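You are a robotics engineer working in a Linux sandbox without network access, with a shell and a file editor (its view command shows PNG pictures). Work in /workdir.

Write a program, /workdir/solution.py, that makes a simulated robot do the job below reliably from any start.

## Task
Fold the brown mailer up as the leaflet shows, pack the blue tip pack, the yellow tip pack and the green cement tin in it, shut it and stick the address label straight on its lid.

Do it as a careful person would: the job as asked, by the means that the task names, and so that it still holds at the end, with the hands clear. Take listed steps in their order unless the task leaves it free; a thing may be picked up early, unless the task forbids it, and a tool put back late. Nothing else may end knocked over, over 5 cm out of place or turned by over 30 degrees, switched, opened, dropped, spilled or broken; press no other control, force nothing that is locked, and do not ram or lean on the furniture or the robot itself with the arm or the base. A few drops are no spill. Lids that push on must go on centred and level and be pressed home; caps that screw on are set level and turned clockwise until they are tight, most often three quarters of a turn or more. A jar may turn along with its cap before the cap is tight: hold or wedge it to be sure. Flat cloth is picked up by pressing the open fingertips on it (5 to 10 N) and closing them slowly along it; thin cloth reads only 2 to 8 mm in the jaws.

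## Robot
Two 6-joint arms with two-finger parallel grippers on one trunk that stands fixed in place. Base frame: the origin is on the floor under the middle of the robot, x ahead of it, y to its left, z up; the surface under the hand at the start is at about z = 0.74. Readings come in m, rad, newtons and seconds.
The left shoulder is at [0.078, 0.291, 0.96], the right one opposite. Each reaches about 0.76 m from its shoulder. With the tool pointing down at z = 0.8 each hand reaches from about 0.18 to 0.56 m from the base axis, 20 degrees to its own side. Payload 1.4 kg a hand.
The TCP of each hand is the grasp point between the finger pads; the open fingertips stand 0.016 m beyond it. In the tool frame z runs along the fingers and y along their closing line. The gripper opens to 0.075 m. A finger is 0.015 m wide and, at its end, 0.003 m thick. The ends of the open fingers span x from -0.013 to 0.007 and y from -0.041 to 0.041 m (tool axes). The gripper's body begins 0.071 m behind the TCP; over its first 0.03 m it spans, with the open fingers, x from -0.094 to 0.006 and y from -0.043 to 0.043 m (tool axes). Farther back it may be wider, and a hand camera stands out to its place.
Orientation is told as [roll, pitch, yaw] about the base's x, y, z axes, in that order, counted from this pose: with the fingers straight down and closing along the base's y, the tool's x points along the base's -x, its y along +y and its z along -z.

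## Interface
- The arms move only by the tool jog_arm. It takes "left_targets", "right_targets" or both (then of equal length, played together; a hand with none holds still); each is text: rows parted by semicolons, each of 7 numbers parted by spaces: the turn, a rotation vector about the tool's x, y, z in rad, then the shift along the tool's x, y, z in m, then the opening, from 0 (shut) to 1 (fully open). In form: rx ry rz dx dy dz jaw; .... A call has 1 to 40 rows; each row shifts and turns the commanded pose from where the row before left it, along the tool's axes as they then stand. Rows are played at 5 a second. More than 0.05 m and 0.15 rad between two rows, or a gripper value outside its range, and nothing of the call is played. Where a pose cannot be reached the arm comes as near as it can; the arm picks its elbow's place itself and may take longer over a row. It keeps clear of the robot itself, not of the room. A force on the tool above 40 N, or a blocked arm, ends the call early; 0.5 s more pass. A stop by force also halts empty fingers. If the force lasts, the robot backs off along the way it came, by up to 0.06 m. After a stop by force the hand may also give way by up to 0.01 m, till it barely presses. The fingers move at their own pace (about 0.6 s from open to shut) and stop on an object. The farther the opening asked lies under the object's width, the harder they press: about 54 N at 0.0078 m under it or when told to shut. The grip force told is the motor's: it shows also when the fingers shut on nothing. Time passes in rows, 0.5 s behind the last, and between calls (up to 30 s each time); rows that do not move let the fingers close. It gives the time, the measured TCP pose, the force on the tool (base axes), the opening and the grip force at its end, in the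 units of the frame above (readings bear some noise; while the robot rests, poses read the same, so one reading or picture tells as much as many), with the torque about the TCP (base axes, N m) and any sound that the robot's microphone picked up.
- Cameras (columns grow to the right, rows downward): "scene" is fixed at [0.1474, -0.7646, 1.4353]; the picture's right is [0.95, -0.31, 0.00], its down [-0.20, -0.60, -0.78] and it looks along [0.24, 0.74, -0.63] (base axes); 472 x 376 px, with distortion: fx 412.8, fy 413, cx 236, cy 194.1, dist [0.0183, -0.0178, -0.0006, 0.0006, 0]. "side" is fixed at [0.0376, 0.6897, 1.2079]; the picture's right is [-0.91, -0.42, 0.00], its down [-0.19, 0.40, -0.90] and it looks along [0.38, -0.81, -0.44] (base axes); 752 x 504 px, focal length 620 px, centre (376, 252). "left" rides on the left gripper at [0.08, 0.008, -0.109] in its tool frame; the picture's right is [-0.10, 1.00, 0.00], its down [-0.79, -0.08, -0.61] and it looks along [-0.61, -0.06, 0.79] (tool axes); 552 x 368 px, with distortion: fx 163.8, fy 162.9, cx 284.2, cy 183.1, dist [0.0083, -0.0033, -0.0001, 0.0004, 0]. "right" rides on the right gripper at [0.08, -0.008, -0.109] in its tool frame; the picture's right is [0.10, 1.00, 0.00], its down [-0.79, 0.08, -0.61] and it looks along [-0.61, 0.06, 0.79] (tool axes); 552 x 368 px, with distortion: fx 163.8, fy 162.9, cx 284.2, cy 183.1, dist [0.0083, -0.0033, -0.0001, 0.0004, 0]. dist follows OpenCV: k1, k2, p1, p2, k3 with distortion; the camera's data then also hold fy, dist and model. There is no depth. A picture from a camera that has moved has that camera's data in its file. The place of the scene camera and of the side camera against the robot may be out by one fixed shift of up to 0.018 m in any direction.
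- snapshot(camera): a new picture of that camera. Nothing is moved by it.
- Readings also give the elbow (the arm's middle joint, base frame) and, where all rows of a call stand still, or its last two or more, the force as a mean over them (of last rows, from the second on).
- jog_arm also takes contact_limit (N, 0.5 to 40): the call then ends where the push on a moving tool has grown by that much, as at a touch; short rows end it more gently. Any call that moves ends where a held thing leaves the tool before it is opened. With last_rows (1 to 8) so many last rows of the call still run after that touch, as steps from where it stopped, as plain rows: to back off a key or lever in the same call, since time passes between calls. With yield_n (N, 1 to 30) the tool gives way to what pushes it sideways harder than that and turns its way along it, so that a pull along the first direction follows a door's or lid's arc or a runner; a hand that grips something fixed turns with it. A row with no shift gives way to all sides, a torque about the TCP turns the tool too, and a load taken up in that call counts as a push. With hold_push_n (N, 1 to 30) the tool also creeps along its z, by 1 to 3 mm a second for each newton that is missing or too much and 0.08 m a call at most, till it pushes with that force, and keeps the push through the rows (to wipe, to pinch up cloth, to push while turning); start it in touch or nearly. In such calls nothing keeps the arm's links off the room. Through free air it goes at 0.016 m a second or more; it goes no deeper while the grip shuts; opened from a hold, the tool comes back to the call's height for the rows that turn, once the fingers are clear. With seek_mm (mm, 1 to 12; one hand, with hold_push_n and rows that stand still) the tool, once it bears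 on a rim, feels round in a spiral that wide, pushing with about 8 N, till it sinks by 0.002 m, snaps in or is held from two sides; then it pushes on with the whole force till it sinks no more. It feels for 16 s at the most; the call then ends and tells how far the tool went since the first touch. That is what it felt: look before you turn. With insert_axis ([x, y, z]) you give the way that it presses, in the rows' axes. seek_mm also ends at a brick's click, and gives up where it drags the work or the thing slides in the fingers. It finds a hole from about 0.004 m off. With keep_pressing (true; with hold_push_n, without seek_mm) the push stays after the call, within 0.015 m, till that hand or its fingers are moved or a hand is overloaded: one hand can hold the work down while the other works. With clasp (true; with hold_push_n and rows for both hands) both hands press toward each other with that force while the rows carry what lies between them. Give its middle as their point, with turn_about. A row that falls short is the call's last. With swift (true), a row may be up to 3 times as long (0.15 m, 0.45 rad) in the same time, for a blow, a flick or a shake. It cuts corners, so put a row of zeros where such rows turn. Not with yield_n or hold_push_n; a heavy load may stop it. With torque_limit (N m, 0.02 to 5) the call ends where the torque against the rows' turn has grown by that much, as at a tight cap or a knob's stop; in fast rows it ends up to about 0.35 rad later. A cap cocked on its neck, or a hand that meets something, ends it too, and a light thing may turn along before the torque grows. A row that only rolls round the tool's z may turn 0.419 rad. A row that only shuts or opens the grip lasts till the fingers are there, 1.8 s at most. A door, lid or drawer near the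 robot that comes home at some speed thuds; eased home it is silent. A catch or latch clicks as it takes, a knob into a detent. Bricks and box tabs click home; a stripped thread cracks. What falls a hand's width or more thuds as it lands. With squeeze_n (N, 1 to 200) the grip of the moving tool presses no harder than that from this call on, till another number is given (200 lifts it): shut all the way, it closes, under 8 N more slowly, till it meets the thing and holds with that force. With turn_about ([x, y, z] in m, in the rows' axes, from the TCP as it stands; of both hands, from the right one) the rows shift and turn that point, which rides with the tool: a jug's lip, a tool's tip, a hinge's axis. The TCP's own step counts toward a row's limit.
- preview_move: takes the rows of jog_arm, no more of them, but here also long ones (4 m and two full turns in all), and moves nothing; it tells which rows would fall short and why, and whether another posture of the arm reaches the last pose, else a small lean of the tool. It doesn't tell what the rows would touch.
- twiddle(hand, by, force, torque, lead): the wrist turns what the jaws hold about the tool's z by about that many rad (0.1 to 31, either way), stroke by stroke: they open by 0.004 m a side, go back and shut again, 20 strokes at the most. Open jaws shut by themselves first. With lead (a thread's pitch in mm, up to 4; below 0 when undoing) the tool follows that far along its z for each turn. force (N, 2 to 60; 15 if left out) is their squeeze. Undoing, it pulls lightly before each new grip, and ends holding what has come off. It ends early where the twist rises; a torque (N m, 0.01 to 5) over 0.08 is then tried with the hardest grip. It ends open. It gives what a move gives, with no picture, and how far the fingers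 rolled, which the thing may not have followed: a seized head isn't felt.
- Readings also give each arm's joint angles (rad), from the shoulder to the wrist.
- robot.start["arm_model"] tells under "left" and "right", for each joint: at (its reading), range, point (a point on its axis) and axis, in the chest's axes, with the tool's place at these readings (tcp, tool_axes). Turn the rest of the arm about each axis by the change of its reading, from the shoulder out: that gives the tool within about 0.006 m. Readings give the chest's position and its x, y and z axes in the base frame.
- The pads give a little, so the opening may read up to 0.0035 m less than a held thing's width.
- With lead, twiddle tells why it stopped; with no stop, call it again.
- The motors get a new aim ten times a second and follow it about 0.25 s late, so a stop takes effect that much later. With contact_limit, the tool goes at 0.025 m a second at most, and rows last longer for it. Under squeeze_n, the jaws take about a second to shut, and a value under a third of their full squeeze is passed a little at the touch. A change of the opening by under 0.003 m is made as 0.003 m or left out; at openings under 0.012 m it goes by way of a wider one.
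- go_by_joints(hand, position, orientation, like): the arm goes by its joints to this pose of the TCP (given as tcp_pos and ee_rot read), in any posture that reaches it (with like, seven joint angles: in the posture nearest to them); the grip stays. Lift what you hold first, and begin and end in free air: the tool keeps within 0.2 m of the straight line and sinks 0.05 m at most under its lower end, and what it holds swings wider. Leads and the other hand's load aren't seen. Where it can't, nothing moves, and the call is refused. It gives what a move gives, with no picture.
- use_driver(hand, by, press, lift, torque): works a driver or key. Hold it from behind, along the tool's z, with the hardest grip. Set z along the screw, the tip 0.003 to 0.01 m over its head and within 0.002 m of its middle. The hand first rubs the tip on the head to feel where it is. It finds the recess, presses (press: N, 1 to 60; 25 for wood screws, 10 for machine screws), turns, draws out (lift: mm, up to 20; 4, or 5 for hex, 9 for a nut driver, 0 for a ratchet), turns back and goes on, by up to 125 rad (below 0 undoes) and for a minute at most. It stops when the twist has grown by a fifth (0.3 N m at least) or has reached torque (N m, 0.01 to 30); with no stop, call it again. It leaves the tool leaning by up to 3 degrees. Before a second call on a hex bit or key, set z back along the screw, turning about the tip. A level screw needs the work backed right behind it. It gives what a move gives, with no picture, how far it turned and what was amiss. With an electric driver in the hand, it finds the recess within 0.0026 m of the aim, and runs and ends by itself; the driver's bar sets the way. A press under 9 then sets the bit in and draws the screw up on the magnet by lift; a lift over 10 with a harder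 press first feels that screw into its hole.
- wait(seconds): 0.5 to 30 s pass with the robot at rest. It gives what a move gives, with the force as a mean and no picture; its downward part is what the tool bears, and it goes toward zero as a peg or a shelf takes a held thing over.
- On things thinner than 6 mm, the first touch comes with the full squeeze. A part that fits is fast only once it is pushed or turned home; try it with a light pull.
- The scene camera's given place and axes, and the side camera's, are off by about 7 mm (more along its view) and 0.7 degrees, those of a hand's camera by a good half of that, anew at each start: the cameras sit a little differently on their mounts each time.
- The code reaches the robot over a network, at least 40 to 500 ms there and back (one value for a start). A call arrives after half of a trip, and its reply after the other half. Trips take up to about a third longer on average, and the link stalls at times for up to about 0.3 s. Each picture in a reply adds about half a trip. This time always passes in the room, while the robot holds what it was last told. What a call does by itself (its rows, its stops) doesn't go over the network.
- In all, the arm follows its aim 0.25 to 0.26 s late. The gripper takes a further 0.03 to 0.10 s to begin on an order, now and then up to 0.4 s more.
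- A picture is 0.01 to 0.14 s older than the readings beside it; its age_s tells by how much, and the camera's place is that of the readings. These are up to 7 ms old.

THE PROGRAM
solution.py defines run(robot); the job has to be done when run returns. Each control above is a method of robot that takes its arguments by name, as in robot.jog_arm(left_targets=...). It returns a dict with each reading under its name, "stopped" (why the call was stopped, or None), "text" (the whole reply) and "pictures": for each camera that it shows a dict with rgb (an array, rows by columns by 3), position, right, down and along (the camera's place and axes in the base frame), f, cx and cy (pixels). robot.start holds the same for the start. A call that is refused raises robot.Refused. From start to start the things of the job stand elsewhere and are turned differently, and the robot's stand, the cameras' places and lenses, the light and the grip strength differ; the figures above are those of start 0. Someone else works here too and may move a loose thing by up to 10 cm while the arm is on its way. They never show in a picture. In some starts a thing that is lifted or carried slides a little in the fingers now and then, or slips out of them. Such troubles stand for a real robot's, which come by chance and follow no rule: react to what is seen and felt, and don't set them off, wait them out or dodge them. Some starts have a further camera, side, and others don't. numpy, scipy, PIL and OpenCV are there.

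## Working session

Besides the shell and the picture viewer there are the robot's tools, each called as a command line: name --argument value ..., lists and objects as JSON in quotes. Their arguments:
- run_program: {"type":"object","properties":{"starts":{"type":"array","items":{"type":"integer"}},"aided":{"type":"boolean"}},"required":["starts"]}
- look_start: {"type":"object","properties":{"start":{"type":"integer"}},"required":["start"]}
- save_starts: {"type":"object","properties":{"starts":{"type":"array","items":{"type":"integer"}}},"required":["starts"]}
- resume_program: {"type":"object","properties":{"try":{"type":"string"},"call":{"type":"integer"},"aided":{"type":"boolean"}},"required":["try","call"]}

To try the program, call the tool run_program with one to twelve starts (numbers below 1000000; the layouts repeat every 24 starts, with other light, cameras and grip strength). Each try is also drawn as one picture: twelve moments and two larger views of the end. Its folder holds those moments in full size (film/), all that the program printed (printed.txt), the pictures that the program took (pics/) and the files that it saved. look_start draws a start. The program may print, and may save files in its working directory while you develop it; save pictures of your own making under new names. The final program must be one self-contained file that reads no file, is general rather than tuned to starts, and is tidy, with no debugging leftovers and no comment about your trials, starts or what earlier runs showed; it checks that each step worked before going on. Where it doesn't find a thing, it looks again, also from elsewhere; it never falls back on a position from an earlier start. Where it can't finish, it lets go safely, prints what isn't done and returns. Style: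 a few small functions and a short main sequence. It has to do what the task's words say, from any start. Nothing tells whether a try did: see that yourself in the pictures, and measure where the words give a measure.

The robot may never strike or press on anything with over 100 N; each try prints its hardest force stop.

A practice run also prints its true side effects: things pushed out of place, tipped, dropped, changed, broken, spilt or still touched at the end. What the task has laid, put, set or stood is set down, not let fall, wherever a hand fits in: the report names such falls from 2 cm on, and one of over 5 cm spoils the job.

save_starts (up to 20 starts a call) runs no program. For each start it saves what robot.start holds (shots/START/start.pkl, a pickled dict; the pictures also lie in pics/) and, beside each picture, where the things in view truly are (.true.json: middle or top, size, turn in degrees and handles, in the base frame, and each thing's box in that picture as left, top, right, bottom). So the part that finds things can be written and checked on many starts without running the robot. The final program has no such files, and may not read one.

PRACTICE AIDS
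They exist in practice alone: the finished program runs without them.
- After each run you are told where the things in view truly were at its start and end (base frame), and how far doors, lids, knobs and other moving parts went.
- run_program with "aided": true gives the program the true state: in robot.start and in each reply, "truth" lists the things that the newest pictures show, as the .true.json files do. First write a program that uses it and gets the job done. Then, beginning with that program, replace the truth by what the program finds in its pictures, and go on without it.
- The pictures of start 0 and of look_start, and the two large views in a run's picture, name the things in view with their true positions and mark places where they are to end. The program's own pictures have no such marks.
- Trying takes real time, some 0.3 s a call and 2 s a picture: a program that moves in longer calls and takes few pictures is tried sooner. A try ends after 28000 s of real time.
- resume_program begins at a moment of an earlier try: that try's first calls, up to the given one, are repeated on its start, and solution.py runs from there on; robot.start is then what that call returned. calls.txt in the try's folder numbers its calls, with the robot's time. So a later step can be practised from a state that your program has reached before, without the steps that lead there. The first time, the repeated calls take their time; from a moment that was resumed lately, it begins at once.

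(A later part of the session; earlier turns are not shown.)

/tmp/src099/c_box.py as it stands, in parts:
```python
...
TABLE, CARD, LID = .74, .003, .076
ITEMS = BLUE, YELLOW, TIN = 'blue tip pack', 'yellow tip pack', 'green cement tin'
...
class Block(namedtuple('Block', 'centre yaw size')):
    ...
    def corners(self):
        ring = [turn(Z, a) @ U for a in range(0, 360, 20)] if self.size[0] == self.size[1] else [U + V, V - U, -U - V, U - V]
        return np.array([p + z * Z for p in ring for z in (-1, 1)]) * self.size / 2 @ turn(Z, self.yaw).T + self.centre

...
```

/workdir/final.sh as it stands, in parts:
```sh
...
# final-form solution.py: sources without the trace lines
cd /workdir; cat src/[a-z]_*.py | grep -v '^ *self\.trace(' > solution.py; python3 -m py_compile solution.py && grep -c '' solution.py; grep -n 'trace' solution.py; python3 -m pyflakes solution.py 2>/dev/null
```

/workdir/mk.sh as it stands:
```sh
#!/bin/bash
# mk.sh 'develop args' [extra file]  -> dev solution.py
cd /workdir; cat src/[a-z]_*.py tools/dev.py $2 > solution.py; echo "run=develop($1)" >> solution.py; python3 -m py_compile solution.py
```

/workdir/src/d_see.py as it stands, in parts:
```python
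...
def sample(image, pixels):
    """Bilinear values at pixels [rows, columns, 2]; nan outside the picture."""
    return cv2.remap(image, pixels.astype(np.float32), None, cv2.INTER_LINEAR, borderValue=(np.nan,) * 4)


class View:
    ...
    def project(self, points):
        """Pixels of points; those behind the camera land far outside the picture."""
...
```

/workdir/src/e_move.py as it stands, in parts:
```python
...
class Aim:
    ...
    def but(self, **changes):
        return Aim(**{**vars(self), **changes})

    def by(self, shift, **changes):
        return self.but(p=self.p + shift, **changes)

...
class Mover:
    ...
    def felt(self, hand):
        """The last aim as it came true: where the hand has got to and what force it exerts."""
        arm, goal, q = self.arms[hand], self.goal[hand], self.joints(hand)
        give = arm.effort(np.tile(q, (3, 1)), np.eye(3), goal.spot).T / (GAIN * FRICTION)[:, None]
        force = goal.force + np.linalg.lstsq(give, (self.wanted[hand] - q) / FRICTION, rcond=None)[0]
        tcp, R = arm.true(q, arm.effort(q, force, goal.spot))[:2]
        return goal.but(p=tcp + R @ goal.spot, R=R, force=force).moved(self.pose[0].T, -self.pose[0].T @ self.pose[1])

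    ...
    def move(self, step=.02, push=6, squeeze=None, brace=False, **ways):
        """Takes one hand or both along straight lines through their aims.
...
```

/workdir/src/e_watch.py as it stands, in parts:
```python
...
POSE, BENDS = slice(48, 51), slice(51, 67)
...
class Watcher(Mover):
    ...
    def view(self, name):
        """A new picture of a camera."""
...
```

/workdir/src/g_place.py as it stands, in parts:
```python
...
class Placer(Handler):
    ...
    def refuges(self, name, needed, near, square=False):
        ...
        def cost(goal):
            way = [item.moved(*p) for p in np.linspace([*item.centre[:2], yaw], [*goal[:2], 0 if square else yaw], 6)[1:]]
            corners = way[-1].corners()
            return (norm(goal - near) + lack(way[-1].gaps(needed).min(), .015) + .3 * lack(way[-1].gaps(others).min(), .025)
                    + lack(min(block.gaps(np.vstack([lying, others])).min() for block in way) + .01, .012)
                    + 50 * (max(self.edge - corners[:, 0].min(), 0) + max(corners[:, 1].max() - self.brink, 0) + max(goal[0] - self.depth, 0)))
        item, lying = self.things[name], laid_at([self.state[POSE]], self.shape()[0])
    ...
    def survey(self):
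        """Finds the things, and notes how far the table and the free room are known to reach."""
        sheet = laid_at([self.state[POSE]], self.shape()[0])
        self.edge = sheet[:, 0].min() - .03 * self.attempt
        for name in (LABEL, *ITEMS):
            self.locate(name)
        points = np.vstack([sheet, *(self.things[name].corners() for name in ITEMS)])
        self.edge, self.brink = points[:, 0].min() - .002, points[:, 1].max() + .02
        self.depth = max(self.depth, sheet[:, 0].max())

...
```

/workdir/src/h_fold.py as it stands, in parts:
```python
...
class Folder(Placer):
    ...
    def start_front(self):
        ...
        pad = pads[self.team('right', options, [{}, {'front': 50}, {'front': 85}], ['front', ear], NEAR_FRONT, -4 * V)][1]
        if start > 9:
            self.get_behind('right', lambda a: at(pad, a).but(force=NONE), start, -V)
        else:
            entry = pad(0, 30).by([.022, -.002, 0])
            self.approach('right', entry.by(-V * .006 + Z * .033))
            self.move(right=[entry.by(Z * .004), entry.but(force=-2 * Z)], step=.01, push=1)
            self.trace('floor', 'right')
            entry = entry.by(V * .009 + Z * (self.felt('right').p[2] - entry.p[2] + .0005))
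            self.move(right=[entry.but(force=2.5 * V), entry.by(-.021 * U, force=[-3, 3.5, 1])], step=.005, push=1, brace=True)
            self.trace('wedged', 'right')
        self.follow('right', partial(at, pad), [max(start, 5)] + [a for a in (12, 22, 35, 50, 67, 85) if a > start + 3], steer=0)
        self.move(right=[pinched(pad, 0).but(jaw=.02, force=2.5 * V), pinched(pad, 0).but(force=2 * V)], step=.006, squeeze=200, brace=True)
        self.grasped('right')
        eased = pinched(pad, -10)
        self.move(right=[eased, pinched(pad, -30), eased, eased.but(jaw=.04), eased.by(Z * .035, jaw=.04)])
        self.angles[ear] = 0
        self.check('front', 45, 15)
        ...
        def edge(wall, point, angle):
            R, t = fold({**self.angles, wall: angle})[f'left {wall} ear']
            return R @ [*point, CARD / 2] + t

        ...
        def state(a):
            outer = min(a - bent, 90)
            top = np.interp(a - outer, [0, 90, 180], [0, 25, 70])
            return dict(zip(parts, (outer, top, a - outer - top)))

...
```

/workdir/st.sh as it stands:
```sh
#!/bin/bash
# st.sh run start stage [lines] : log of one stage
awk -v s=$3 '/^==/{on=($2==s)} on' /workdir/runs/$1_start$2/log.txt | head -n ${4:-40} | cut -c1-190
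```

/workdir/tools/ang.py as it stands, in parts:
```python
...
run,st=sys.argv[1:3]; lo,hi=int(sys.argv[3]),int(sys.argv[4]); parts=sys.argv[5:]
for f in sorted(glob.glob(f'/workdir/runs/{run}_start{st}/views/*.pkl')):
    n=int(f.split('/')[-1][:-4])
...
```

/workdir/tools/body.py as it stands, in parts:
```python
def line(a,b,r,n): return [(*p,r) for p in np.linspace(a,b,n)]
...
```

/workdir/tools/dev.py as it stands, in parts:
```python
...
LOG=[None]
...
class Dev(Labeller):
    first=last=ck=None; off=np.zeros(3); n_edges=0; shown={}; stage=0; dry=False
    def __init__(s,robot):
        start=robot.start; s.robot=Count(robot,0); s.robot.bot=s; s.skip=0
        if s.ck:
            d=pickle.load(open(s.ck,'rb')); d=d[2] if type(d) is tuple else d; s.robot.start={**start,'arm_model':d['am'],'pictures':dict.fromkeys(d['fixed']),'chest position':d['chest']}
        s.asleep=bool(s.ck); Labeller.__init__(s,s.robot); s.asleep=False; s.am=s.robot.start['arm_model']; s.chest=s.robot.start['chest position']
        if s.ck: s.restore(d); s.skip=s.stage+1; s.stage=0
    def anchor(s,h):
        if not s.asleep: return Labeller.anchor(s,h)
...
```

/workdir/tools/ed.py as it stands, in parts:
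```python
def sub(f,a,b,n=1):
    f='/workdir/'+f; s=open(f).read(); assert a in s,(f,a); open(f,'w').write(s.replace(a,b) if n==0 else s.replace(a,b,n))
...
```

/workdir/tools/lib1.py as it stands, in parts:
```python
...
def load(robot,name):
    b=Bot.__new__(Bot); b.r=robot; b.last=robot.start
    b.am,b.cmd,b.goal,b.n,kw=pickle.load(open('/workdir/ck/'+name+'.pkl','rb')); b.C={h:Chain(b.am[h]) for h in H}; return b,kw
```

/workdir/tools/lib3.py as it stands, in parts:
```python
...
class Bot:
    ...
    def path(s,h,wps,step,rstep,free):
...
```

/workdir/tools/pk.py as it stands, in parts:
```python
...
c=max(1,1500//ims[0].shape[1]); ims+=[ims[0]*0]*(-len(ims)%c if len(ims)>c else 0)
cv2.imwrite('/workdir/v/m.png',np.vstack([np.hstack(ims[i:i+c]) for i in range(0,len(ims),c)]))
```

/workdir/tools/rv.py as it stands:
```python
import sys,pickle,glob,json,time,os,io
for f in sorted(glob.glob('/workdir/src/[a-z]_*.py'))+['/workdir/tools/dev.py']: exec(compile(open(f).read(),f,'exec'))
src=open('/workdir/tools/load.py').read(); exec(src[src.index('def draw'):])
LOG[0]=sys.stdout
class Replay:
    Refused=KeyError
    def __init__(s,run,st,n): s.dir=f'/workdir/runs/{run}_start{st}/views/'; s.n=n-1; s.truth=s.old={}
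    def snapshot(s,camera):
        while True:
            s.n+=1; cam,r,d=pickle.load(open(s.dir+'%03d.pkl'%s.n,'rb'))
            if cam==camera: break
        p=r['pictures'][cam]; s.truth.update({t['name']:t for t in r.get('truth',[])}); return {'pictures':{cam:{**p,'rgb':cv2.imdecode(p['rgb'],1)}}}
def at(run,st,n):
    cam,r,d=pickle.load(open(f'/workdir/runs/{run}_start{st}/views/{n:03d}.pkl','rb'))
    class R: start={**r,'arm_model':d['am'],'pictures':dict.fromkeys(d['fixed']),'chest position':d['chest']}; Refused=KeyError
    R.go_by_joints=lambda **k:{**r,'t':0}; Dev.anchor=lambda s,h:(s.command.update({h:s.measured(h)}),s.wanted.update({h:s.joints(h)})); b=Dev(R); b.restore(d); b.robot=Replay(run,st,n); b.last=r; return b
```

```bash
cd /workdir; for s in 79 86 89 82; do ./st.sh 131 $s 4 14 | grep -E "floor|wedged|seated|follow|pinch" | cut -c1-100; echo; done; grep -h "floor" runs/131_start8[069]/log.txt | cut -c1-80
```

```text
  floor 73 r [155 -84 0] d[2 -1 0] F[0 0 -3] w44.8 
  seated 74 r [148 -82 0] d[0 1 1] F[-7 0 -10] w45.1 
  floor 86 r [129 -136 -4] d[3 -5 -4] F[0 -1 1] w29.6 
  wedged 87 r [118 -125 -2] d[13 -2 2] F[-5 5 -2] w30.0 
  follow 85 r [116 -65 68] d[12 -2 1] F[-2 3 0] w30.0 

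  floor 98 r [153 -84 0] d[1 -1 0] F[0 0 -2] w45.4 
  seated 99 r [147 -83 0] d[-1 0 0] F[-7 0 -10] w45.9 
  floor 111 r [127 -136 -4] d[1 -4 -4] F[0 0 -1] w30.2 
  wedged 112 r [115 -124 -2] d[10 -2 1] F[-4 4 0] w30.8 
  follow 85 r [115 -66 68] d[11 -3 1] F[-1 3 0] w30.5 

  floor 86 r [152 -82 1] d[-1 1 1] F[0 0 -3] w45.3 
  seated 87 r [147 -83 2] d[-1 0 1] F[-7 0 -11] w46.0 
  floor 99 r [128 -135 -5] d[2 -4 -5] F[0 -1 0] w30.4 
  wedged 100 r [113 -125 -6] d[8 -2 -2] F[-4 3 2] w30.6 
  follow 85 r [115 -64 67] d[11 -1 0] F[-2 3 1] w30.6 

  floor 86 r [154 -84 2] d[2 -1 2] F[0 0 -4] w45.4 
  seated 87 r [147 -82 3] d[-1 1 1] F[-6 0 -11] w45.8 
  floor 99 r [128 -133 3] d[2 -1 3] F[0 2 -5] w30.2 
  wedged 100 r [116 -124 4] d[11 -2 0] F[-4 4 0] w30.7 
  follow 85 r [113 -65 69] d[9 -2 2] F[-1 4 -1] w30.6 

  floor 103 r [155 -85 1] d[2 -2 1] F[0 0 -3] w45.4 
  floor 116 r [129 -136 -3] d[3 -4 -3] F[0 -1 0] w30.2 
  floor 151 r [128 -137 -4] d[2 -5 -4] F[0 0 -1] w30.0 
  floor 186 r [129 -135 1] d[3 -3 1] F[0 1 -4] w30.0 
  floor 250 l [-155 87 2] d[-2 0 2] F[0 0 -4] w44.8 
  floor 286 r [154 85 1] d[1 -2 1] F[0 0 -4] w45.1 
  floor 322 r [256 -28 0] d[1 -3 0] F[0 1 -5] w45.1 
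  floor 358 l [-256 23 1] d[-1 -2 1] F[0 0 -3] w44.8 
  floor 98 r [153 -84 0] d[1 -1 0] F[0 0 -2] w45.4 
  floor 111 r [127 -136 -4] d[1 -4 -4] F[0 0 -1] w30.2 
  floor 175 l [-155 86 1] d[-2 -1 1] F[0 0 -3] w45.1 
  floor 211 r [153 84 0] d[0 -3 0] F[0 0 -3] w45.1 
  floor 249 r [256 -3 -1] d[1 -3 -1] F[0 0 -2] w45.1 
  floor 286 l [-256 -2 1] d[-1 -2 1] F[0 0 -3] w44.8 
  floor 86 r [152 -82 1] d[-1 1 1] F[0 0 -3] w45.3 
  floor 99 r [128 -135 -5] d[2 -4 -5] F[0 -1 0] w30.4 
  floor 159 l [-156 87 1] d[-3 0 1] F[0 0 -3] w45.1 
  floor 195 r [154 82 0] d[1 -5 0] F[0 1 -4] w45.1 
  floor 233 r [255 -29 0] d[0 -4 0] F[0 1 -5] w45.1 
  floor 266 l [-256 -2 0] d[-1 -2 0] F[0 0 -3] w45.1 
```

```bash
cd /workdir; cat > /tmp/t.py <<'EOF'
import sys; exec(open('/workdir/tools/rv.py').read())
LOG[0]=open('/dev/null','w'); ims=[]
for run,st,n in ('131',80,115),('131',86,110),('131',89,98),('131',79,85):
    b=at(run,st,n); v=b.view('right'); R,t=b.pose
    us,vs=np.arange(.03,.21,.0005),np.arange(-.06,-.2,-.0005)
    g=us[None,:,None]*U+vs[:,None,None]*V
    im=np.nan_to_num(sample(v.rgb,v.project(g@R.T+t))).clip(0,255).astype(np.uint8)[...,::-1].copy()
    cv2.circle(im,(int((.128-.03)/.0005),int((.136-.06)/.0005)),3,(0,0,255),-1); cv2.putText(im,str(st),(5,20),0,.7,(0,255,0),2); ims.append(im)
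cv2.imwrite('/workdir/v/m.png',np.vstack([np.hstack(ims[:2]),np.hstack(ims[2:])]))
EOF
python3 /tmp/t.py
```

```text
(no output)
```

View /workdir/v/m.png

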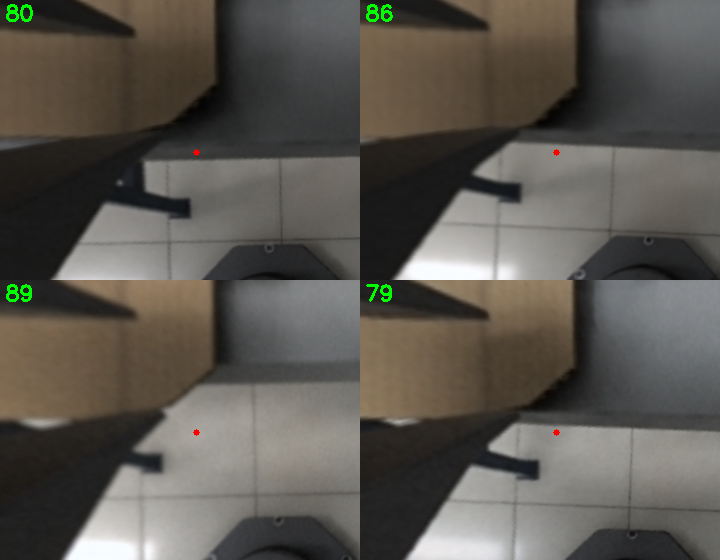

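```bash
cd /workdir; cat > /tmp/t.py <<'EOF'
import sys; exec(open('/workdir/tools/rv.py').read())
LOG[0]=open('/dev/null','w'); ims=[]
for st in range(66,90):
    run='127' if st<78 else '131'
    c=pickle.load(open(f'/workdir/runs/{run}_start{st}/ck2.pkl','rb'))
    ns=sorted(int(os.path.basename(f)[:3]) for f in glob.glob(f'/workdir/runs/{run}_start{st}/views/*.pkl'))
    ns=[n for n in ns if n<=c['n'] and pickle.load(open(f'/workdir/runs/{run}_start{st}/views/{n:03d}.pkl','rb'))[0]=='right']
    b=at(run,st,ns[-1]); b.state[:]=c['state']; v=b.view('right')
    xs,ys=np.arange(.5,.1,-.002),np.arange(-.15,-.45,-.002)
    g=xs[:,None,None]*U+ys[None,:,None]*V+Z*TABLE
    im=np.nan_to_num(sample(v.rgb,v.project(g))*1.3).clip(0,255).astype(np.uint8)[...,::-1].copy()
    for x in np.arange(.15,.5,.05): cv2.line(im,(0,int((.5-x)/.002)),(10 if round(x*100)%10 else 20,int((.5-x)/.002)),(255,0,0))
    y=int((.5-c['edge'])/.002); cv2.line(im,(120,y),(150,y),(0,0,255))
    y=int((.5-min(c['things'][n][0][0] for n in ITEMS))/.002); cv2.line(im,(120,y),(150,y),(0,255,0))
    y=int((.5-c['state'][48])/.002); cv2.line(im,(100,y),(130,y),(0,255,255))
    cv2.putText(im,str(st%24),(25,20),0,.6,(0,255,0),2); ims.append(im[:200,:150])
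cv2.imwrite('/workdir/v/m.png',np.vstack([np.hstack(ims[k:k+8]) for k in (0,8,16)]))
EOF
python3 /tmp/t.py
```

```text
(no output)
```

View /workdir/v/m.png

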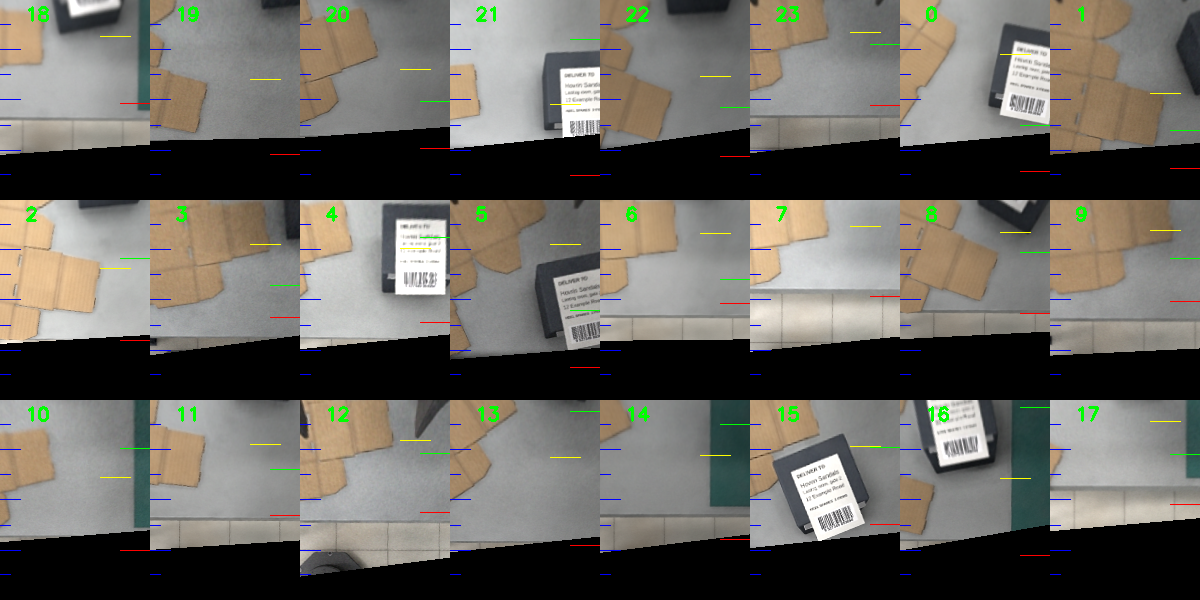

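```bash
cd /workdir; cat > /tmp/e.py <<'EOF'
from ed import *
f='src/h_fold.py'
sub(f,"""            entry = entry.by(V * .009 + Z * (self.felt('right').p[2] - entry.p[2] + .0005))
            self.move(right=[entry.but(force=2.5 * V), entry.by(-.021 * U, force=[-3, 3.5, 1])], step=.005, push=1, brace=True)""",
"""            floor = self.felt('right').p[2]
            entry = entry.by(Z * ((floor + .0005 if floor > -.001 else .0035) - entry.p[2]))    # The tip may be off the table's edge.
            self.move(right=[entry, entry.by(V * .009, force=2.5 * V), entry.by([-.021, .009, 0], force=[-3, 3.5, 1])],
                      step=.005, push=1, brace=True)""")
f='src/g_place.py'
sub(f,"max(self.edge - corners[:, 0].min(), 0)","max(self.sill - corners[:, 0].min(), 0)")
sub(f,"""        self.depth = max(""","""        self.sill = max(self.edge, min(points[len(sheet):, 0].min(), self.state[POSE][0] - .11))    # The blank may overhang the table.
        self.depth = max(""")
f='tools/dev.py'
sub(f,"    first=last=ck=None;","    sill=.3; first=last=ck=None;")
EOF
PYTHONPATH=tools python3 /tmp/e.py; ./mk.sh "source='131',stage=3,stop=4,tries=1"; grep -n "FAILED\|NOTE" runs/131_start88/log.txt | cut -c1-220; grep -n "FAILED\|NOTE" runs/131_start84/log.txt | cut -c1-200; ./st.sh 131 87 16 6; ./st.sh 131 84 14 8
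```

```text
144:  NOTE 343 left hand out of reach, approached as far as the arm can: row 17 (row 17: the arm would meet the robot's body; short by 0.006 m and 0.052 rad)
147:  FAILED 345 a move was cut short: out of reach
153:  NOTE 373 stopped in row 2 (left hand): the held thing left the tool; the commanded pose is now the measured one
159:  NOTE 383 heard: click, click
169:  NOTE 413 heard: click, click
33:  FAILED 94 the right hand missed its grip
154:  NOTE 382 stopped in row 2 (left hand): the held thing left the tool; the commanded pose is now the measured one
160:  NOTE 392 heard: click, click
167:  NOTE 415 stopped in row 2 (right hand): the held thing left the tool; the commanded pose is now the measured one
173:  NOTE 425 heard: click, click
178:  FAILED 436 the blue tip pack has moved
== 16 pack green cement tin call 493 t 910.5
  found gct 0.60 [575 288] 0 err [0 1] -68.1
  found gct 0.50 [576 289] 0 err [1 2] -68.1
  pinch 500 l [-288 190 4] d[1 -2 -3] F[0 -1 1] w46.0 | [396 -7 741] -89 tilt0 
  FAILED 501 the left hand missed its grip
  look 507 lrsS q0.95 n638 [394 -5] -89.0 err[1 1] -0.1 
== 14 pack blue tip pack call 429 t 754.7
  found btp 0.59 [392 238] 107 err [2 -1] 0.4
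  found btp 0.54 [335 218] 108 err [3 -1] 0.8
  FAILED 436 the blue tip pack has moved
  look 442 lrsS q0.94 n807 [396 -23] -89.9 err[1 -2] 0.2 
  look 446 lrsS q0.94 n805 [396 -23] -89.8 err[1 -2] 0.2 
  found btp 0.64 [335 217] 107 err [2 -2] 0.5
  found btp 0.60 [335 216] 107 err [2 -3] -0.4
```

resume_program --try "131_start80" --call 96 --aided true

```text
start 80: the program ran to its end; ended at 245 s after 53 calls; force stops 0; side effects: parcel is still touched; picture: runs/137_start80/film.png
truly, at the start (base frame, m): brown mailer middle [0.428, -0.095, 0.741], turned -111.0 degrees; blue tip pack middle [0.388, 0.217, 0.749], turned -152.0 degrees; brown mailer inside top [0.432, -0.097, 0.743], turned -111.0 degrees; yellow tip pack middle [0.558, 0.196, 0.749], turned -163.0 degrees; green cement tin middle [0.684, 0.136, 0.748], turned -163.0 degrees; address label middle [0.476, -0.367, 0.815], turned -121.0 degrees; brown mailer right front ear middle [0.3, -0.176, 0.741], turned to -0.0 degrees (shut 90.0, open 0.0); brown mailer front wall middle [0.342, -0.063, 0.741], turned to 0.0 degrees (shut 90.0, open 0.0); brown mailer right outer wall middle [0.381, -0.222, 0.741], turned to -0.0 degrees (shut 90.0, open 0.0); brown mailer right wall top middle [0.367, -0.259, 0.741], turned to 0.0 degrees (shut 90.0, open 0.0); brown mailer right inner wall middle [0.353, -0.296, 0.741], turned to 0.0 degrees (shut 90.0, open 0.0); brown mailer right back ear middle [0.472, -0.24, 0.741], turned to 0.0 degrees (shut 90.0, open 0.0); brown mailer left front ear middle [0.385, 0.049, 0.741], turned to -0.0 degrees (shut 90.0, open 0.0); brown mailer back wall middle [0.516, -0.128, 0.741], turned to -0.0 degrees (shut 90.0, open 0.0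); brown mailer left outer wall middle [0.476, 0.031, 0.741], turned to -0.0 degrees (shut 90.0, open 0.0); label feeder middle [0.498, -0.381, 0.777], turned -121.0 degrees
truly, at the end (base frame, m): brown mailer middle [0.413, -0.016, 0.741], turned -90.0 degrees; blue tip pack middle [0.351, 0.255, 0.749], turned -149.0 degrees; brown mailer inside top [0.417, -0.016, 0.743], turned -90.0 degrees; yellow tip pack middle [0.558, 0.209, 0.749], turned -178.0 degrees; green cement tin middle [0.684, 0.136, 0.748], turned -163.0 degrees; address label middle [0.476, -0.367, 0.815], turned -121.0 degrees; brown mailer left back ear middle [0.504, 0.104, 0.742], turned to 0.0 degrees (shut 90.0, open 0.0); brown mailer back wall middle [0.506, -0.016, 0.741], turned to 0.0 degrees (shut 90.0, open 0.0); brown mailer left outer wall middle [0.412, 0.119, 0.741], turned to 0.0 degrees (shut 90.0, open 0.0); brown mailer right front ear middle [0.345, -0.137, 0.775], turned to -3.1 degrees (shut 90.0, open 0.0); brown mailer front wall middle [0.345, -0.016, 0.776], turned to 73.0 degrees (shut 90.0, open 0.0); brown mailer left wall top middle [0.412, 0.159, 0.742], turned to 0.1 degrees (shut 90.0, open 0.0); brown mailer left front ear middle [0.345, 0.104, 0.775], turned to -1.0 degrees (shut 90.0, open 0.0); brown mailer right outer wall middle [0.413, -0.151, 0.741], turned to -0.0 degrees (shut 90.0, open 0.0); brown mailer left lid wing middle [0.596, 0.098, 0.742], turned to 0.0 degrees (shut 90.0, open 0.0); brown mailer lid middle [0.597, -0.016, 0.741], turned to -0.0 degrees (shut 90.0, open 0.0)
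truly, parts that move: brown mailer right front ear turns from 90 (shut) to 0 (open) degrees: -0 at the start, -8.1 to 44.1 on the way, -3.1 at the end; brown mailer front wall turns from 90 (shut) to 0 (open) degrees: 0 at the start, 0 to 139.2 on the way, 73 at the end; brown mailer right outer wall turns from 90 (shut) to 0 (open) degrees: -0 at the start, -0 to -0 on the way, -0 at the end; brown mailer right wall top turns from 90 (shut) to 0 (open) degrees: 0 at the start, 0 to 0.2 on the way, 0.2 at the end; brown mailer right inner wall turns from 90 (shut) to 0 (open) degrees: 0 at the start, 0 to 0.1 on the way, 0.1 at the end; brown mailer right back ear turns from 90 (shut) to 0 (open) degrees: 0 at the start, 0 to 0 on the way, 0 at the end; brown mailer left front ear turns from 90 (shut) to 0 (open) degrees: -0 at the start, -7.2 to -0 on the way, -1 at the end; brown mailer back wall turns from 90 (shut) to 0 (open) degrees: -0 at the start, -0 to -0 on the way, 0 at the end
```

```bash
cd /workdir; cat runs/137_start80/log.txt | cut -c1-110 | tail -12
```

```text
  floor 116 r [129 -136 -3] d[3 -4 -3] F[0 -1 1] w30.2 
  wedged 117 r [113 -124 2] d[8 -1 -1] F[-4 3 2] w30.5 
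  follow 85 r [114 -64 68] d[10 0 2] F[-1 3 1] w30.5 
  pinch 124 r [115 -58 68] d[0 3 9] F[0 3 -5] w1.7 
  look 128 lrs q0.93 n447 [420 -15] -90.2 err[0 0] -0.5 FR43(43) rfe0(2)
  pair 12 81 0.39 [59 65 41 65] 0.67 [25 162 16 98] [49]
  look 132 l q1.00 n119 [418 -15] -90.3 err[-1 0] -0.5 
  look 135 r q0.94 n98 [419 -13] -89.8 err[0 2] -0.1 
  follow 148 r [73 -13 40] d[3 -8 5] F[-3 4 -8] w30.2 
  over 144 r [73 -13 40] d[3 -8 5] F[-3 4 -8] w30.2 
  look 149 lrs q0.94 n373 [419 -14] -90.1 err[0 1] -0.3 FR71(73)
STOP 149
```

```bash
cd /workdir; for d in runs/127_start* runs/131_start*; do echo -n "${d: -2}:$(grep -c ' look [0-9]* [lrs]*S' $d/log.txt) "; done; echo; ls shots/*/pics/*side.png | wc -l; ./mk.sh "peek=1,fine=tuple(range(12,23))"
```

```text
66:6 67:5 68:7 69:8 70:5 71:8 72:9 73:9 74:5 75:15 76:5 77:12 78:11 79:9 80:10 81:10 82:6 83:6 84:12 85:6 86:10 87:10 88:8 89:6 
24
```

run_program --starts '[90,91,92,93,94,95,96,97,98,99,100,101]' --aided true

```text
start 90: the program ran to its end; ended at 991 s after 637 calls; force stops 0; side effects: none; picture: runs/138_start90/film.png
truly, at the start (base frame, m): brown mailer middle [0.433, 0.022, 0.741], turned -90.0 degrees; blue tip pack middle [0.573, 0.335, 0.749], turned 121.0 degrees; brown mailer inside top [0.437, 0.021, 0.743], turned -90.0 degrees; yellow tip pack middle [0.604, 0.212, 0.749], turned -170.0 degrees; green cement tin middle [0.695, 0.352, 0.748], turned -35.0 degrees; address label middle [0.474, -0.315, 0.815], turned -78.0 degrees; white dye bottle middle [0.385, -0.53, 0.782], turned -90.0 degrees; dauber brush middle [0.495, -0.53, 0.778], turned 90.0 degrees; brown polish tin middle [0.385, -0.62, 0.757], turned 90.0 degrees; label feeder middle [0.5, -0.31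, 0.777], turned -78.0 degrees; black polish lid middle [0.495, -0.62, 0.747], turned 90.0 degrees; black polish tin middle [0.385, -0.71, 0.757], turned 90.0 degrees; blue filler crayon middle [0.575, -0.66, 0.772], turned 90.0 degrees; brown polish lid middle [0.495, -0.71, 0.747], turned 90.0 degrees; brown mailer right inner wall middle [0.432, -0.193, 0.741], turned to 0.0 degrees (shut 90.0, open 0.0); brown mailer right wall top middle [0.433, -0.153, 0.741], turned to 0.0 degrees (shut 90.0, open 0.0)
truly, at the end (base frame, m): address label middle [0.453, -0.016, 0.815], turned -52.0 degrees; label feeder middle [0.5, -0.31, 0.777], turned -78.0 degrees; brown mailer left wall top middle [0.38, 0.077, 0.815], turned to 90.0 degrees (shut 90.0, open 0.0); brown mailer left outer wall middle [0.378, 0.08, 0.778], turned to 89.6 degrees (shut 90.0, open 0.0); brown mailer left lid wing middle [0.387, 0.072, 0.785], turned to 89.2 degrees (shut 90.0, open 0.0); brown mailer left inner wall middle [0.383, 0.074, 0.779], turned to 89.4 degrees (shut 90.0, open 0.0); white dye bottle middle [0.385, -0.53, 0.782], turned -90.0 degrees; brown mailer left front ear middle [0.355, 0.057, 0.777], turned to 89.5 degrees (shut 90.0, open 0.0); brown mailer right front ear middle [0.473, -0.092, 0.777], turned to 89.5 degrees (shut 90.0, open 0.0); brown mailer right wall top middle [0.498, -0.072, 0.814], turned to 91.2 degrees (shut 90.0, open 0.0); brown mailer front wall middle [0.395, -0.033, 0.778], turned to 89.3 degrees (shut 90.0, open 0.0); brown mailer tuck flap middle [0.397, -0.031, 0.777], turned to 88.2 degrees (shut 90.0, open 0.0); brown mailer right lid wing middle [0.495, -0.065, 0.785], turned to 89.2 degrees (shut 90.0, open 0.0); brown mailer right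 outer wall middle [0.5, -0.075, 0.778], turned to 89.6 degrees (shut 90.0, open 0.0); brown mailer right inner wall middle [0.496, -0.069, 0.778], turned to 88.2 degrees (shut 90.0, open 0.0); brown mailer lid middle [0.439, 0.003, 0.812], turned to 91.4 degrees (shut 90.0, open 0.0)
truly, parts that move: brown mailer right inner wall turns from 90 (shut) to 0 (open) degrees: 0 at the start, 0 to 139.5 on the way, 88.2 at the end; brown mailer right wall top turns from 90 (shut) to 0 (open) degrees: 0 at the start, -3.5 to 94.9 on the way, 91.2 at the end; brown mailer right front ear turns from 90 (shut) to 0 (open) degrees: -0 at the start, -7.8 to 157 on the way, 89.5 at the end; brown mailer right outer wall turns from 90 (shut) to 0 (open) degrees: -0 at the start, -0 to 90.5 on the way, 89.6 at the end; brown mailer right back ear turns from 90 (shut) to 0 (open) degrees: 0 at the start, 0 to 172 on the way, 89.5 at the end; brown mailer front wall turns from 90 (shut) to 0 (open) degrees: -0 at the start, -0 to 138.7 on the way, 89.3 at the end; brown mailer left front ear turns from 90 (shut) to 0 (open) degrees: -0 at the start, -6.6 to 156.1 on the way, 89.5 at the end; brown mailer left outer wall turns from 90 (shut) to 0 (open) degrees: -0 at the start, -0 to 90.4 on the way, 89.6 at the end

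start 91: the program ran to its end; ended at 1081 s after 642 calls; force stops 0; side effects: none; picture: runs/138_start91/film.png
truly, at the start (base frame, m): brown mailer middle [0.344, -0.01, 0.741], turned -103.0 degrees; blue tip pack middle [0.51, 0.196, 0.749], turned 97.0 degrees; brown mailer inside top [0.348, -0.011, 0.743], turned -103.0 degrees; yellow tip pack middle [0.639, 0.16, 0.749], turned -172.0 degrees; green cement tin middle [0.629, 0.246, 0.748], turned -64.0 degrees; address label middle [0.517, -0.43, 0.815], turned -83.0 degrees; brown mailer right outer wall middle [0.314, -0.142, 0.741], turned to -0.0 degrees (shut 90.0, open 0.0); brown mailer right wall top middle [0.305, -0.18, 0.741], turned to 0.0 degrees (shut 90.0, open 0.0); brown mailer right front ear middle [0.228, -0.107, 0.741], turned to -0.0 degrees (shut 90.0, open 0.0); brown mailer right inner wall middle [0.296, -0.219, 0.741], turned to 0.0 degrees (shut 90.0, open 0.0); brown mailer right back ear middle [0.407, -0.148, 0.741], turned to 0.0 degrees (shut 90.0, open 0.0); brown mailer front wall middle [0.254, 0.011, 0.741], turned to -0.0 degrees (shut 90.0, open 0.0); brown mailer back wall middle [0.435, -0.031, 0.741], turned to -0.0 degrees (shut 90.0, open 0.0); brown mailer right lid wing middle [0.498, -0.162, 0.741], turned to 0.0 degrees (shut 90.0, open 0.0); brown mailer lid middle [0.524, -0.051, 0.741], turned to -0.0 degrees (shut 90.0, open 0.0); brown mailer left front ear middle [0.282, 0.128, 0.741], turned to -0.0 degrees (shut 90.0, open 0.0)
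truly, at the end (base frame, m): brown mailer middle [0.438, 0.002, 0.741], turned -48.0 degrees; address label middle [0.452, -0.011, 0.814], turned -48.0 degrees; brown mailer left wall top middle [0.374, 0.072, 0.814], turned to 90.8 degrees (shut 90.0, open 0.0); brown mailer left outer wall middle [0.372, 0.075, 0.778], turned to 89.6 degrees (shut 90.0, open 0.0); brown mailer left lid wing middle [0.382, 0.067, 0.785], turned to 90.4 degrees (shut 90.0, open 0.0); brown mailer left inner wall middle [0.377, 0.069, 0.778], turned to 88.6 degrees (shut 90.0, open 0.0); brown mailer left front ear middle [0.351, 0.051, 0.777], turned to 89.5 degrees (shut 90.0, open 0.0); label feeder middle [0.543, -0.427, 0.777], turned -83.0 degrees; brown mailer right front ear middle [0.479, -0.09, 0.777], turned to 89.5 degrees (shut 90.0, open 0.0); brown mailer front wall middle [0.396, -0.036, 0.778], turned to 89.3 degrees (shut 90.0, open 0.0); brown mailer right wall top middle [0.502, -0.069, 0.815], turned to 90.3 degrees (shut 90.0, open 0.0); brown mailer tuck flap middle [0.399, -0.034, 0.777], turned to 88.2 degrees (shut 90.0, open 0.0); brown mailer lid middle [0.439, 0.002, 0.812], turned to 91.4 degrees (shut 90.0, open 0.0); brown mailer right lid wing middle [0.498, -0.06, 0.785], turned to 92.5 degrees (shut 90.0, open 0.0); brown mailer right outer wall middle [0.505, -0.071, 0.778], turned to 89.6 degrees (shut 90.0, open 0.0); brown mailer right inner wall middle [0.5, -0.066, 0.779], turned to 89.1 degrees (shut 90.0, open 0.0)
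truly, parts that move: brown mailer right outer wall turns from 90 (shut) to 0 (open) degrees: -0 at the start, -0 to 90.4 on the way, 89.6 at the end; brown mailer right wall top turns from 90 (shut) to 0 (open) degrees: 0 at the start, -3.5 to 94.9 on the way, 90.3 at the end; brown mailer right front ear turns from 90 (shut) to 0 (open) degrees: -0 at the start, -9.3 to 156.4 on the way, 89.5 at the end; brown mailer right inner wall turns from 90 (shut) to 0 (open) degrees: 0 at the start, 0 to 138.9 on the way, 89.1 at the end; brown mailer right back ear turns from 90 (shut) to 0 (open) degrees: 0 at the start, 0 to 172 on the way, 89.5 at the end; brown mailer front wall turns from 90 (shut) to 0 (open) degrees: -0 at the start, -0 to 139.4 on the way, 89.3 at the end; brown mailer back wall turns from 90 (shut) to 0 (open) degrees: -0 at the start, -0 to 91.1 on the way, 91 at the end; brown mailer right lid wing turns from 90 (shut) to 0 (open) degrees: 0 at the start, 0 to 172 on the way, 92.5 at the end

start 92: the program ran to its end; ended at 1118 s after 654 calls; force stops 0; side effects: none; picture: runs/138_start92/film.png
truly, at the start (base frame, m): brown mailer middle [0.356, -0.052, 0.741], turned -72.0 degrees; blue tip pack middle [0.292, 0.292, 0.749], turned -166.0 degrees; brown mailer inside top [0.36, -0.05, 0.743], turned -72.0 degrees; yellow tip pack middle [0.448, 0.286, 0.749], turned 148.0 degrees; green cement tin middle [0.575, 0.233, 0.748], turned -49.0 degrees; address label middle [0.54, -0.306, 0.815], turned -99.0 degrees; brown mailer front wall middle [0.268, -0.08, 0.741], turned to -0.0 degrees (shut 90.0, open 0.0); brown mailer right front ear middle [0.305, -0.194, 0.741], turned to -0.0 degrees (shut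 90.0, open 0.0); brown mailer right outer wall middle [0.397, -0.18, 0.741], turned to -0.0 degrees (shut 90.0, open 0.0); brown mailer right wall top middle [0.409, -0.218, 0.741], turned to 0.0 degrees (shut 90.0, open 0.0); brown mailer back wall middle [0.445, -0.023, 0.741], turned to -0.0 degrees (shut 90.0, open 0.0); brown mailer left front ear middle [0.232, 0.035, 0.741], turned to -0.0 degrees (shut 90.0, open 0.0); brown mailer right back ear middle [0.48, -0.138, 0.741], turned to 0.0 degrees (shut 90.0, open 0.0); brown mailer left outer wall middle [0.315, 0.077, 0.741], turned to -0.0 degrees (shut 90.0, open 0.0); brown mailer right inner wall middle [0.421, -0.256, 0.741], turned to 0.0 degrees (shut 90.0, open 0.0); brown mailer left back ear middle [0.406, 0.091, 0.741], turned to 0.0 degrees (shut 90.0, open 0.0)
truly, at the end (base frame, m): address label middle [0.41, -0.02, 0.815], turned -93.0 degrees; brown mailer right wall top middle [0.408, -0.094, 0.814], turned to 92.0 degrees (shut 90.0, open 0.0); brown mailer left wall top middle [0.418, 0.096, 0.814], turned to 90.9 degrees (shut 90.0, open 0.0); brown mailer right front ear middle [0.377, -0.093, 0.777], turned to 89.5 degrees (shut 90.0, open 0.0); brown mailer right outer wall middle [0.408, -0.098, 0.778], turned to 89.6 degrees (shut 90.0, open 0.0); brown mailer left outer wall middle [0.418, 0.099, 0.778], turned to 89.6 degrees (shut 90.0, open 0.0); brown mailer right inner wall middle [0.408, -0.091, 0.778], turned to 87.5 degrees (shut 90.0, open 0.0); brown mailer right lid wing middle [0.411, -0.085, 0.785], turned to 93.6 degrees (shut 90.0, open 0.0); brown mailer left inner wall middle [0.418, 0.092, 0.778], turned to 88.5 degrees (shut 90.0, open 0.0); label feeder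 middle [0.565, -0.31, 0.777], turned -99.0 degrees; white dye bottle middle [0.335, -0.58, 0.782], turned -90.0 degrees; brown mailer lid middle [0.414, 0.001, 0.812], turned to 91.4 degrees (shut 90.0, open 0.0); brown mailer front wall middle [0.356, 0.004, 0.778], turned to 89.4 degrees (shut 90.0, open 0.0); brown mailer tuck flap middle [0.359, 0.003, 0.777], turned to 88.2 degrees (shut 90.0, open 0.0); dauber brush middle [0.445, -0.58, 0.778], turned 90.0 degrees; brown mailer back wall middle [0.469, -0.002, 0.778], turned to 91.0 degrees (shut 90.0, open 0.0)
truly, parts that move: brown mailer front wall turns from 90 (shut) to 0 (open) degrees: -0 at the start, -0 to 138.3 on the way, 89.4 at the end; brown mailer right front ear turns from 90 (shut) to 0 (open) degrees: -0 at the start, -7.6 to 156.7 on the way, 89.5 at the end; brown mailer right outer wall turns from 90 (shut) to 0 (open) degrees: -0 at the start, -0 to 90.5 on the way, 89.6 at the end; brown mailer right wall top turns from 90 (shut) to 0 (open) degrees: 0 at the start, -3.7 to 94.3 on the way, 92 at the end; brown mailer back wall turns from 90 (shut) to 0 (open) degrees: -0 at the start, -0 to 91.1 on the way, 91 at the end; brown mailer left front ear turns from 90 (shut) to 0 (open) degrees: -0 at the start, -6.3 to 156.4 on the way, 89.5 at the end; brown mailer right back ear turns from 90 (shut) to 0 (open) degrees: 0 at the start, 0 to 172 on the way, 89.5 at the end; brown mailer left outer wall turns from 90 (shut) to 0 (open) degrees: -0 at the start, -0 to 90.4 on the way, 89.6 at the end

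start 93: the program ran to its end; ended at 1256 s after 715 calls; force stops 0; side effects: none; picture: runs/138_start93/film.png
truly, at the start (base frame, m): brown mailer middle [0.286, 0.049, 0.741], turned -82.0 degrees; blue tip pack middle [0.415, 0.284, 0.749], turned 114.0 degrees; brown mailer inside top [0.29, 0.049, 0.743], turned -82.0 degrees; yellow tip pack middle [0.572, 0.223, 0.749], turned 4.0 degrees; green cement tin middle [0.549, 0.308, 0.748], turned -20.0 degrees; address label middle [0.267, -0.391, 0.815], turned -87.0 degrees; brown mailer right outer wall middle [0.305, -0.085, 0.741], turned to -0.0 degrees (shut 90.0, open 0.0); brown mailer right front ear middle [0.212, -0.082, 0.741], turned to -0.0 degrees (shut 90.0, open 0.0); brown mailer right wall top middle [0.31, -0.124, 0.741], turned to 0.0 degrees (shut 90.0, open 0.0); brown mailer front wall middle [0.195, 0.036, 0.741], turned to -0.0 degrees (shut 90.0, open 0.0); brown mailer right back ear middle [0.393, -0.058, 0.741], turned to 0.0 degrees (shut 90.0, open 0.0); brown mailer back wall middle [0.379, 0.061, 0.741], turned to -0.0 degrees (shut 90.0, open 0.0); brown mailer right inner wall middle [0.315, -0.163, 0.741], turned to 0.0 degrees (shut 90.0, open 0.0); brown mailer left front ear middle [0.18, 0.156, 0.741], turned to -0.0 degrees (shut 90.0, open 0.0); brown mailer right lid wing middle [0.484, -0.039, 0.741], turned to 0.0 degrees (shut 90.0, open 0.0); brown mailer left outer wall middle [0.268, 0.183, 0.741], turned to -0.0 degrees (shut 90.0, open 0.0)
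truly, at the end (base frame, m): address label middle [0.444, -0.007, 0.815], turned -48.0 degrees; label feeder middle [0.293, -0.39, 0.777], turned -87.0 degrees; brown mailer left wall top middle [0.367, 0.08, 0.814], turned to 91.3 degrees (shut 90.0, open 0.0); brown mailer left outer wall middle [0.364, 0.083, 0.778], turned to 89.6 degrees (shut 90.0, open 0.0); brown mailer left lid wing middle [0.374, 0.075, 0.785], turned to 91.3 degrees (shut 90.0, open 0.0); brown mailer left inner wall middle [0.369, 0.077, 0.778], turned to 88.1 degrees (shut 90.0, open 0.0); brown mailer left front ear middle [0.343, 0.059, 0.777], turned to 89.5 degrees (shut 90.0, open 0.0); brown mailer right front ear middle [0.472, -0.081, 0.777], turned to 89.5 degrees (shut 90.0, open 0.0); brown mailer front wall middle [0.389, -0.028, 0.778], turned to 89.3 degrees (shut 90.0, open 0.0); brown mailer right wall top middle [0.495, -0.06, 0.815], turned to 90.3 degrees (shut 90.0, open 0.0); brown mailer tuck flap middle [0.391, -0.026, 0.777], turned to 88.3 degrees (shut 90.0, open 0.0); white dye bottle middle [0.285, -0.58, 0.782], turned -90.0 degrees; brown mailer lid middle [0.431, 0.01, 0.812], turned to 91.4 degrees (shut 90.0, open 0.0); brown mailer right lid wing middle [0.49, -0.052, 0.785], turned to 92.4 degrees (shut 90.0, open 0.0); brown mailer right outer wall middle [0.498, -0.062, 0.778], turned to 89.6 degrees (shut 90.0, open 0.0); brown mailer right inner wall middle [0.493, -0.057, 0.779], turned to 89.2 degrees (shut 90.0, open 0.0)
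truly, parts that move: brown mailer right outer wall turns from 90 (shut) to 0 (open) degrees: -0 at the start, -0 to 90.5 on the way, 89.6 at the end; brown mailer right front ear turns from 90 (shut) to 0 (open) degrees: -0 at the start, -9.4 to 156.4 on the way, 89.5 at the end; brown mailer right wall top turns from 90 (shut) to 0 (open) degrees: 0 at the start, -3.7 to 94.9 on the way, 90.3 at the end; brown mailer front wall turns from 90 (shut) to 0 (open) degrees: -0 at the start, -0 to 139.6 on the way, 89.3 at the end; brown mailer right back ear turns from 90 (shut) to 0 (open) degrees: 0 at the start, 0 to 172 on the way, 89.5 at the end; brown mailer back wall turns from 90 (shut) to 0 (open) degrees: -0 at the start, -0 to 91.1 on the way, 91 at the end; brown mailer right inner wall turns from 90 (shut) to 0 (open) degrees: 0 at the start, 0 to 137.8 on the way, 89.2 at the end; brown mailer left front ear turns from 90 (shut) to 0 (open) degrees: -0 at the start, -8.1 to 156 on the way, 89.5 at the end
Trying again, as the flat mailer is not to be made out.

start 94: the program ran to its end; ended at 970 s after 635 calls; force stops 0; side effects: none; picture: runs/138_start94/film.png
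truly, at the start (base frame, m): brown mailer middle [0.342, -0.038, 0.741], turned -108.0 degrees; blue tip pack middle [0.281, 0.234, 0.749], turned 132.0 degrees; brown mailer inside top [0.346, -0.039, 0.743], turned -108.0 degrees; yellow tip pack middle [0.461, 0.235, 0.749], turned 24.0 degrees; green cement tin middle [0.535, 0.132, 0.748], turned 70.0 degrees; address label middle [0.494, -0.339, 0.815], turned -86.0 degrees; brown mailer left inner wall middle [0.408, 0.166, 0.741], turned to 0.0 degrees (shut 90.0, open 0.0); brown mailer left wall top middle [0.396, 0.129, 0.741], turned to 0.0 degrees (shut 90.0, open 0.0); brown mailer right outer wall middle [0.3, -0.166, 0.741], turned to -0.0 degrees (shut 90.0, open 0.0); brown mailer left outer wall middle [0.383, 0.091, 0.741], turned to -0.0 degrees (shut 90.0, open 0.0); brown mailer left front ear middle [0.292, 0.105, 0.741], turned to -0.0 degrees (shut 90.0, open 0.0); brown mailer front wall middle [0.254, -0.009, 0.741], turned to -0.0 degrees (shut 90.0, open 0.0); brown mailer right front ear middle [0.218, -0.124, 0.741], turned to -0.0 degrees (shut 90.0, open 0.0); brown mailer back wall middle [0.431, -0.066, 0.741], turned to -0.0 degrees (shut 90.0, open 0.0); brown mailer right back ear middle [0.392, -0.18, 0.741], turned to 0.0 degrees (shut 90.0, open 0.0); brown mailer right wall top middle [0.288, -0.204, 0.741], turned to 0.0 degrees (shut 90.0, open 0.0)
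truly, at the end (base frame, m): address label middle [0.411, -0.023, 0.815], turned -86.0 degrees; brown mailer left wall top middle [0.405, 0.093, 0.814], turned to 91.7 degrees (shut 90.0, open 0.0); brown mailer right wall top middle [0.416, -0.097, 0.814], turned to 91.7 degrees (shut 90.0, open 0.0); brown mailer right front ear middle [0.385, -0.099, 0.777], turned to 89.5 degrees (shut 90.0, open 0.0); label feeder middle [0.52, -0.337, 0.777], turned -86.0 degrees; brown mailer left outer wall middle [0.405, 0.097, 0.778], turned to 89.6 degrees (shut 90.0, open 0.0); brown mailer right outer wall middle [0.416, -0.1, 0.778], turned to 89.6 degrees (shut 90.0, open 0.0); brown mailer left inner wall middle [0.406, 0.089, 0.778], turned to 87.7 degrees (shut 90.0, open 0.0); brown mailer right lid wing middle [0.418, -0.089, 0.785], turned to 89.2 degrees (shut 90.0, open 0.0); brown mailer right inner wall middle [0.416, -0.093, 0.778], turned to 87.7 degrees (shut 90.0, open 0.0); brown mailer lid middle [0.411, -0.002, 0.812], turned to 91.4 degrees (shut 90.0, open 0.0); brown mailer front wall middle [0.354, -0.005, 0.778], turned to 89.3 degrees (shut 90.0, open 0.0); brown mailer tuck flap middle [0.357, -0.005, 0.777], turned to 88.2 degrees (shut 90.0, open 0.0); white dye bottle middle [0.285, -0.63, 0.782], turned -90.0 degrees; brown mailer back wall middle [0.467, 0.001, 0.778], turned to 91.0 degrees (shut 90.0, open 0.0); dauber brush middle [0.395, -0.63, 0.778], turned 90.0 degrees
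truly, parts that move: brown mailer left inner wall turns from 90 (shut) to 0 (open) degrees: 0 at the start, 0 to 136.6 on the way, 87.7 at the end; brown mailer left wall top turns from 90 (shut) to 0 (open) degrees: 0 at the start, -1.3 to 94.6 on the way, 91.7 at the end; brown mailer right outer wall turns from 90 (shut) to 0 (open) degrees: -0 at the start, -0 to 90.5 on the way, 89.6 at the end; brown mailer left outer wall turns from 90 (shut) to 0 (open) degrees: -0 at the start, -0 to 90.5 on the way, 89.6 at the end; brown mailer left front ear turns from 90 (shut) to 0 (open) degrees: -0 at the start, -8.8 to 156.2 on the way, 89.5 at the end; brown mailer front wall turns from 90 (shut) to 0 (open) degrees: -0 at the start, -0 to 139.9 on the way, 89.3 at the end; brown mailer right front ear turns from 90 (shut) to 0 (open) degrees: -0 at the start, -9.9 to 156.2 on the way, 89.5 at the end; brown mailer back wall turns from 90 (shut) to 0 (open) degrees: -0 at the start, -0 to 91.1 on the way, 91 at the end

start 95: the program ran to its end; ended at 976 s after 637 calls; force stops 0; side effects: none; picture: runs/138_start95/film.png
truly, at the start (base frame, m): brown mailer middle [0.439, -0.051, 0.741], turned -81.0 degrees; blue tip pack middle [0.416, 0.289, 0.749], turned 107.0 degrees; brown mailer inside top [0.443, -0.05, 0.743], turned -81.0 degrees; yellow tip pack middle [0.522, 0.287, 0.749], turned -9.0 degrees; green cement tin middle [0.562, 0.188, 0.748], turned 162.0 degrees; address label middle [0.572, -0.348, 0.815], turned -58.0 degrees; white dye bottle middle [0.385, -0.58, 0.782], turned -90.0 degrees; dauber brush middle [0.495, -0.58, 0.778], turned 90.0 degrees; brown polish tin middle [0.385, -0.67, 0.757],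 turned 90.0 degrees; brown mailer right inner wall middle [0.473, -0.262, 0.741], turned to 0.0 degrees (shut 90.0, open 0.0); brown mailer right front ear middle [0.368, -0.184, 0.741], turned to -0.0 degrees (shut 90.0, open 0.0); brown mailer right wall top middle [0.467, -0.224, 0.741], turned to 0.0 degrees (shut 90.0, open 0.0); label feeder middle [0.594, -0.334, 0.777], turned -58.0 degrees; black polish lid middle [0.495, -0.67, 0.747], turned 90.0 degrees; brown mailer right outer wall middle [0.461, -0.184, 0.741], turned to -0.0 degrees (shut 90.0, open 0.0); black polish tin middle [0.385, -0.76, 0.757], turned 90.0 degrees
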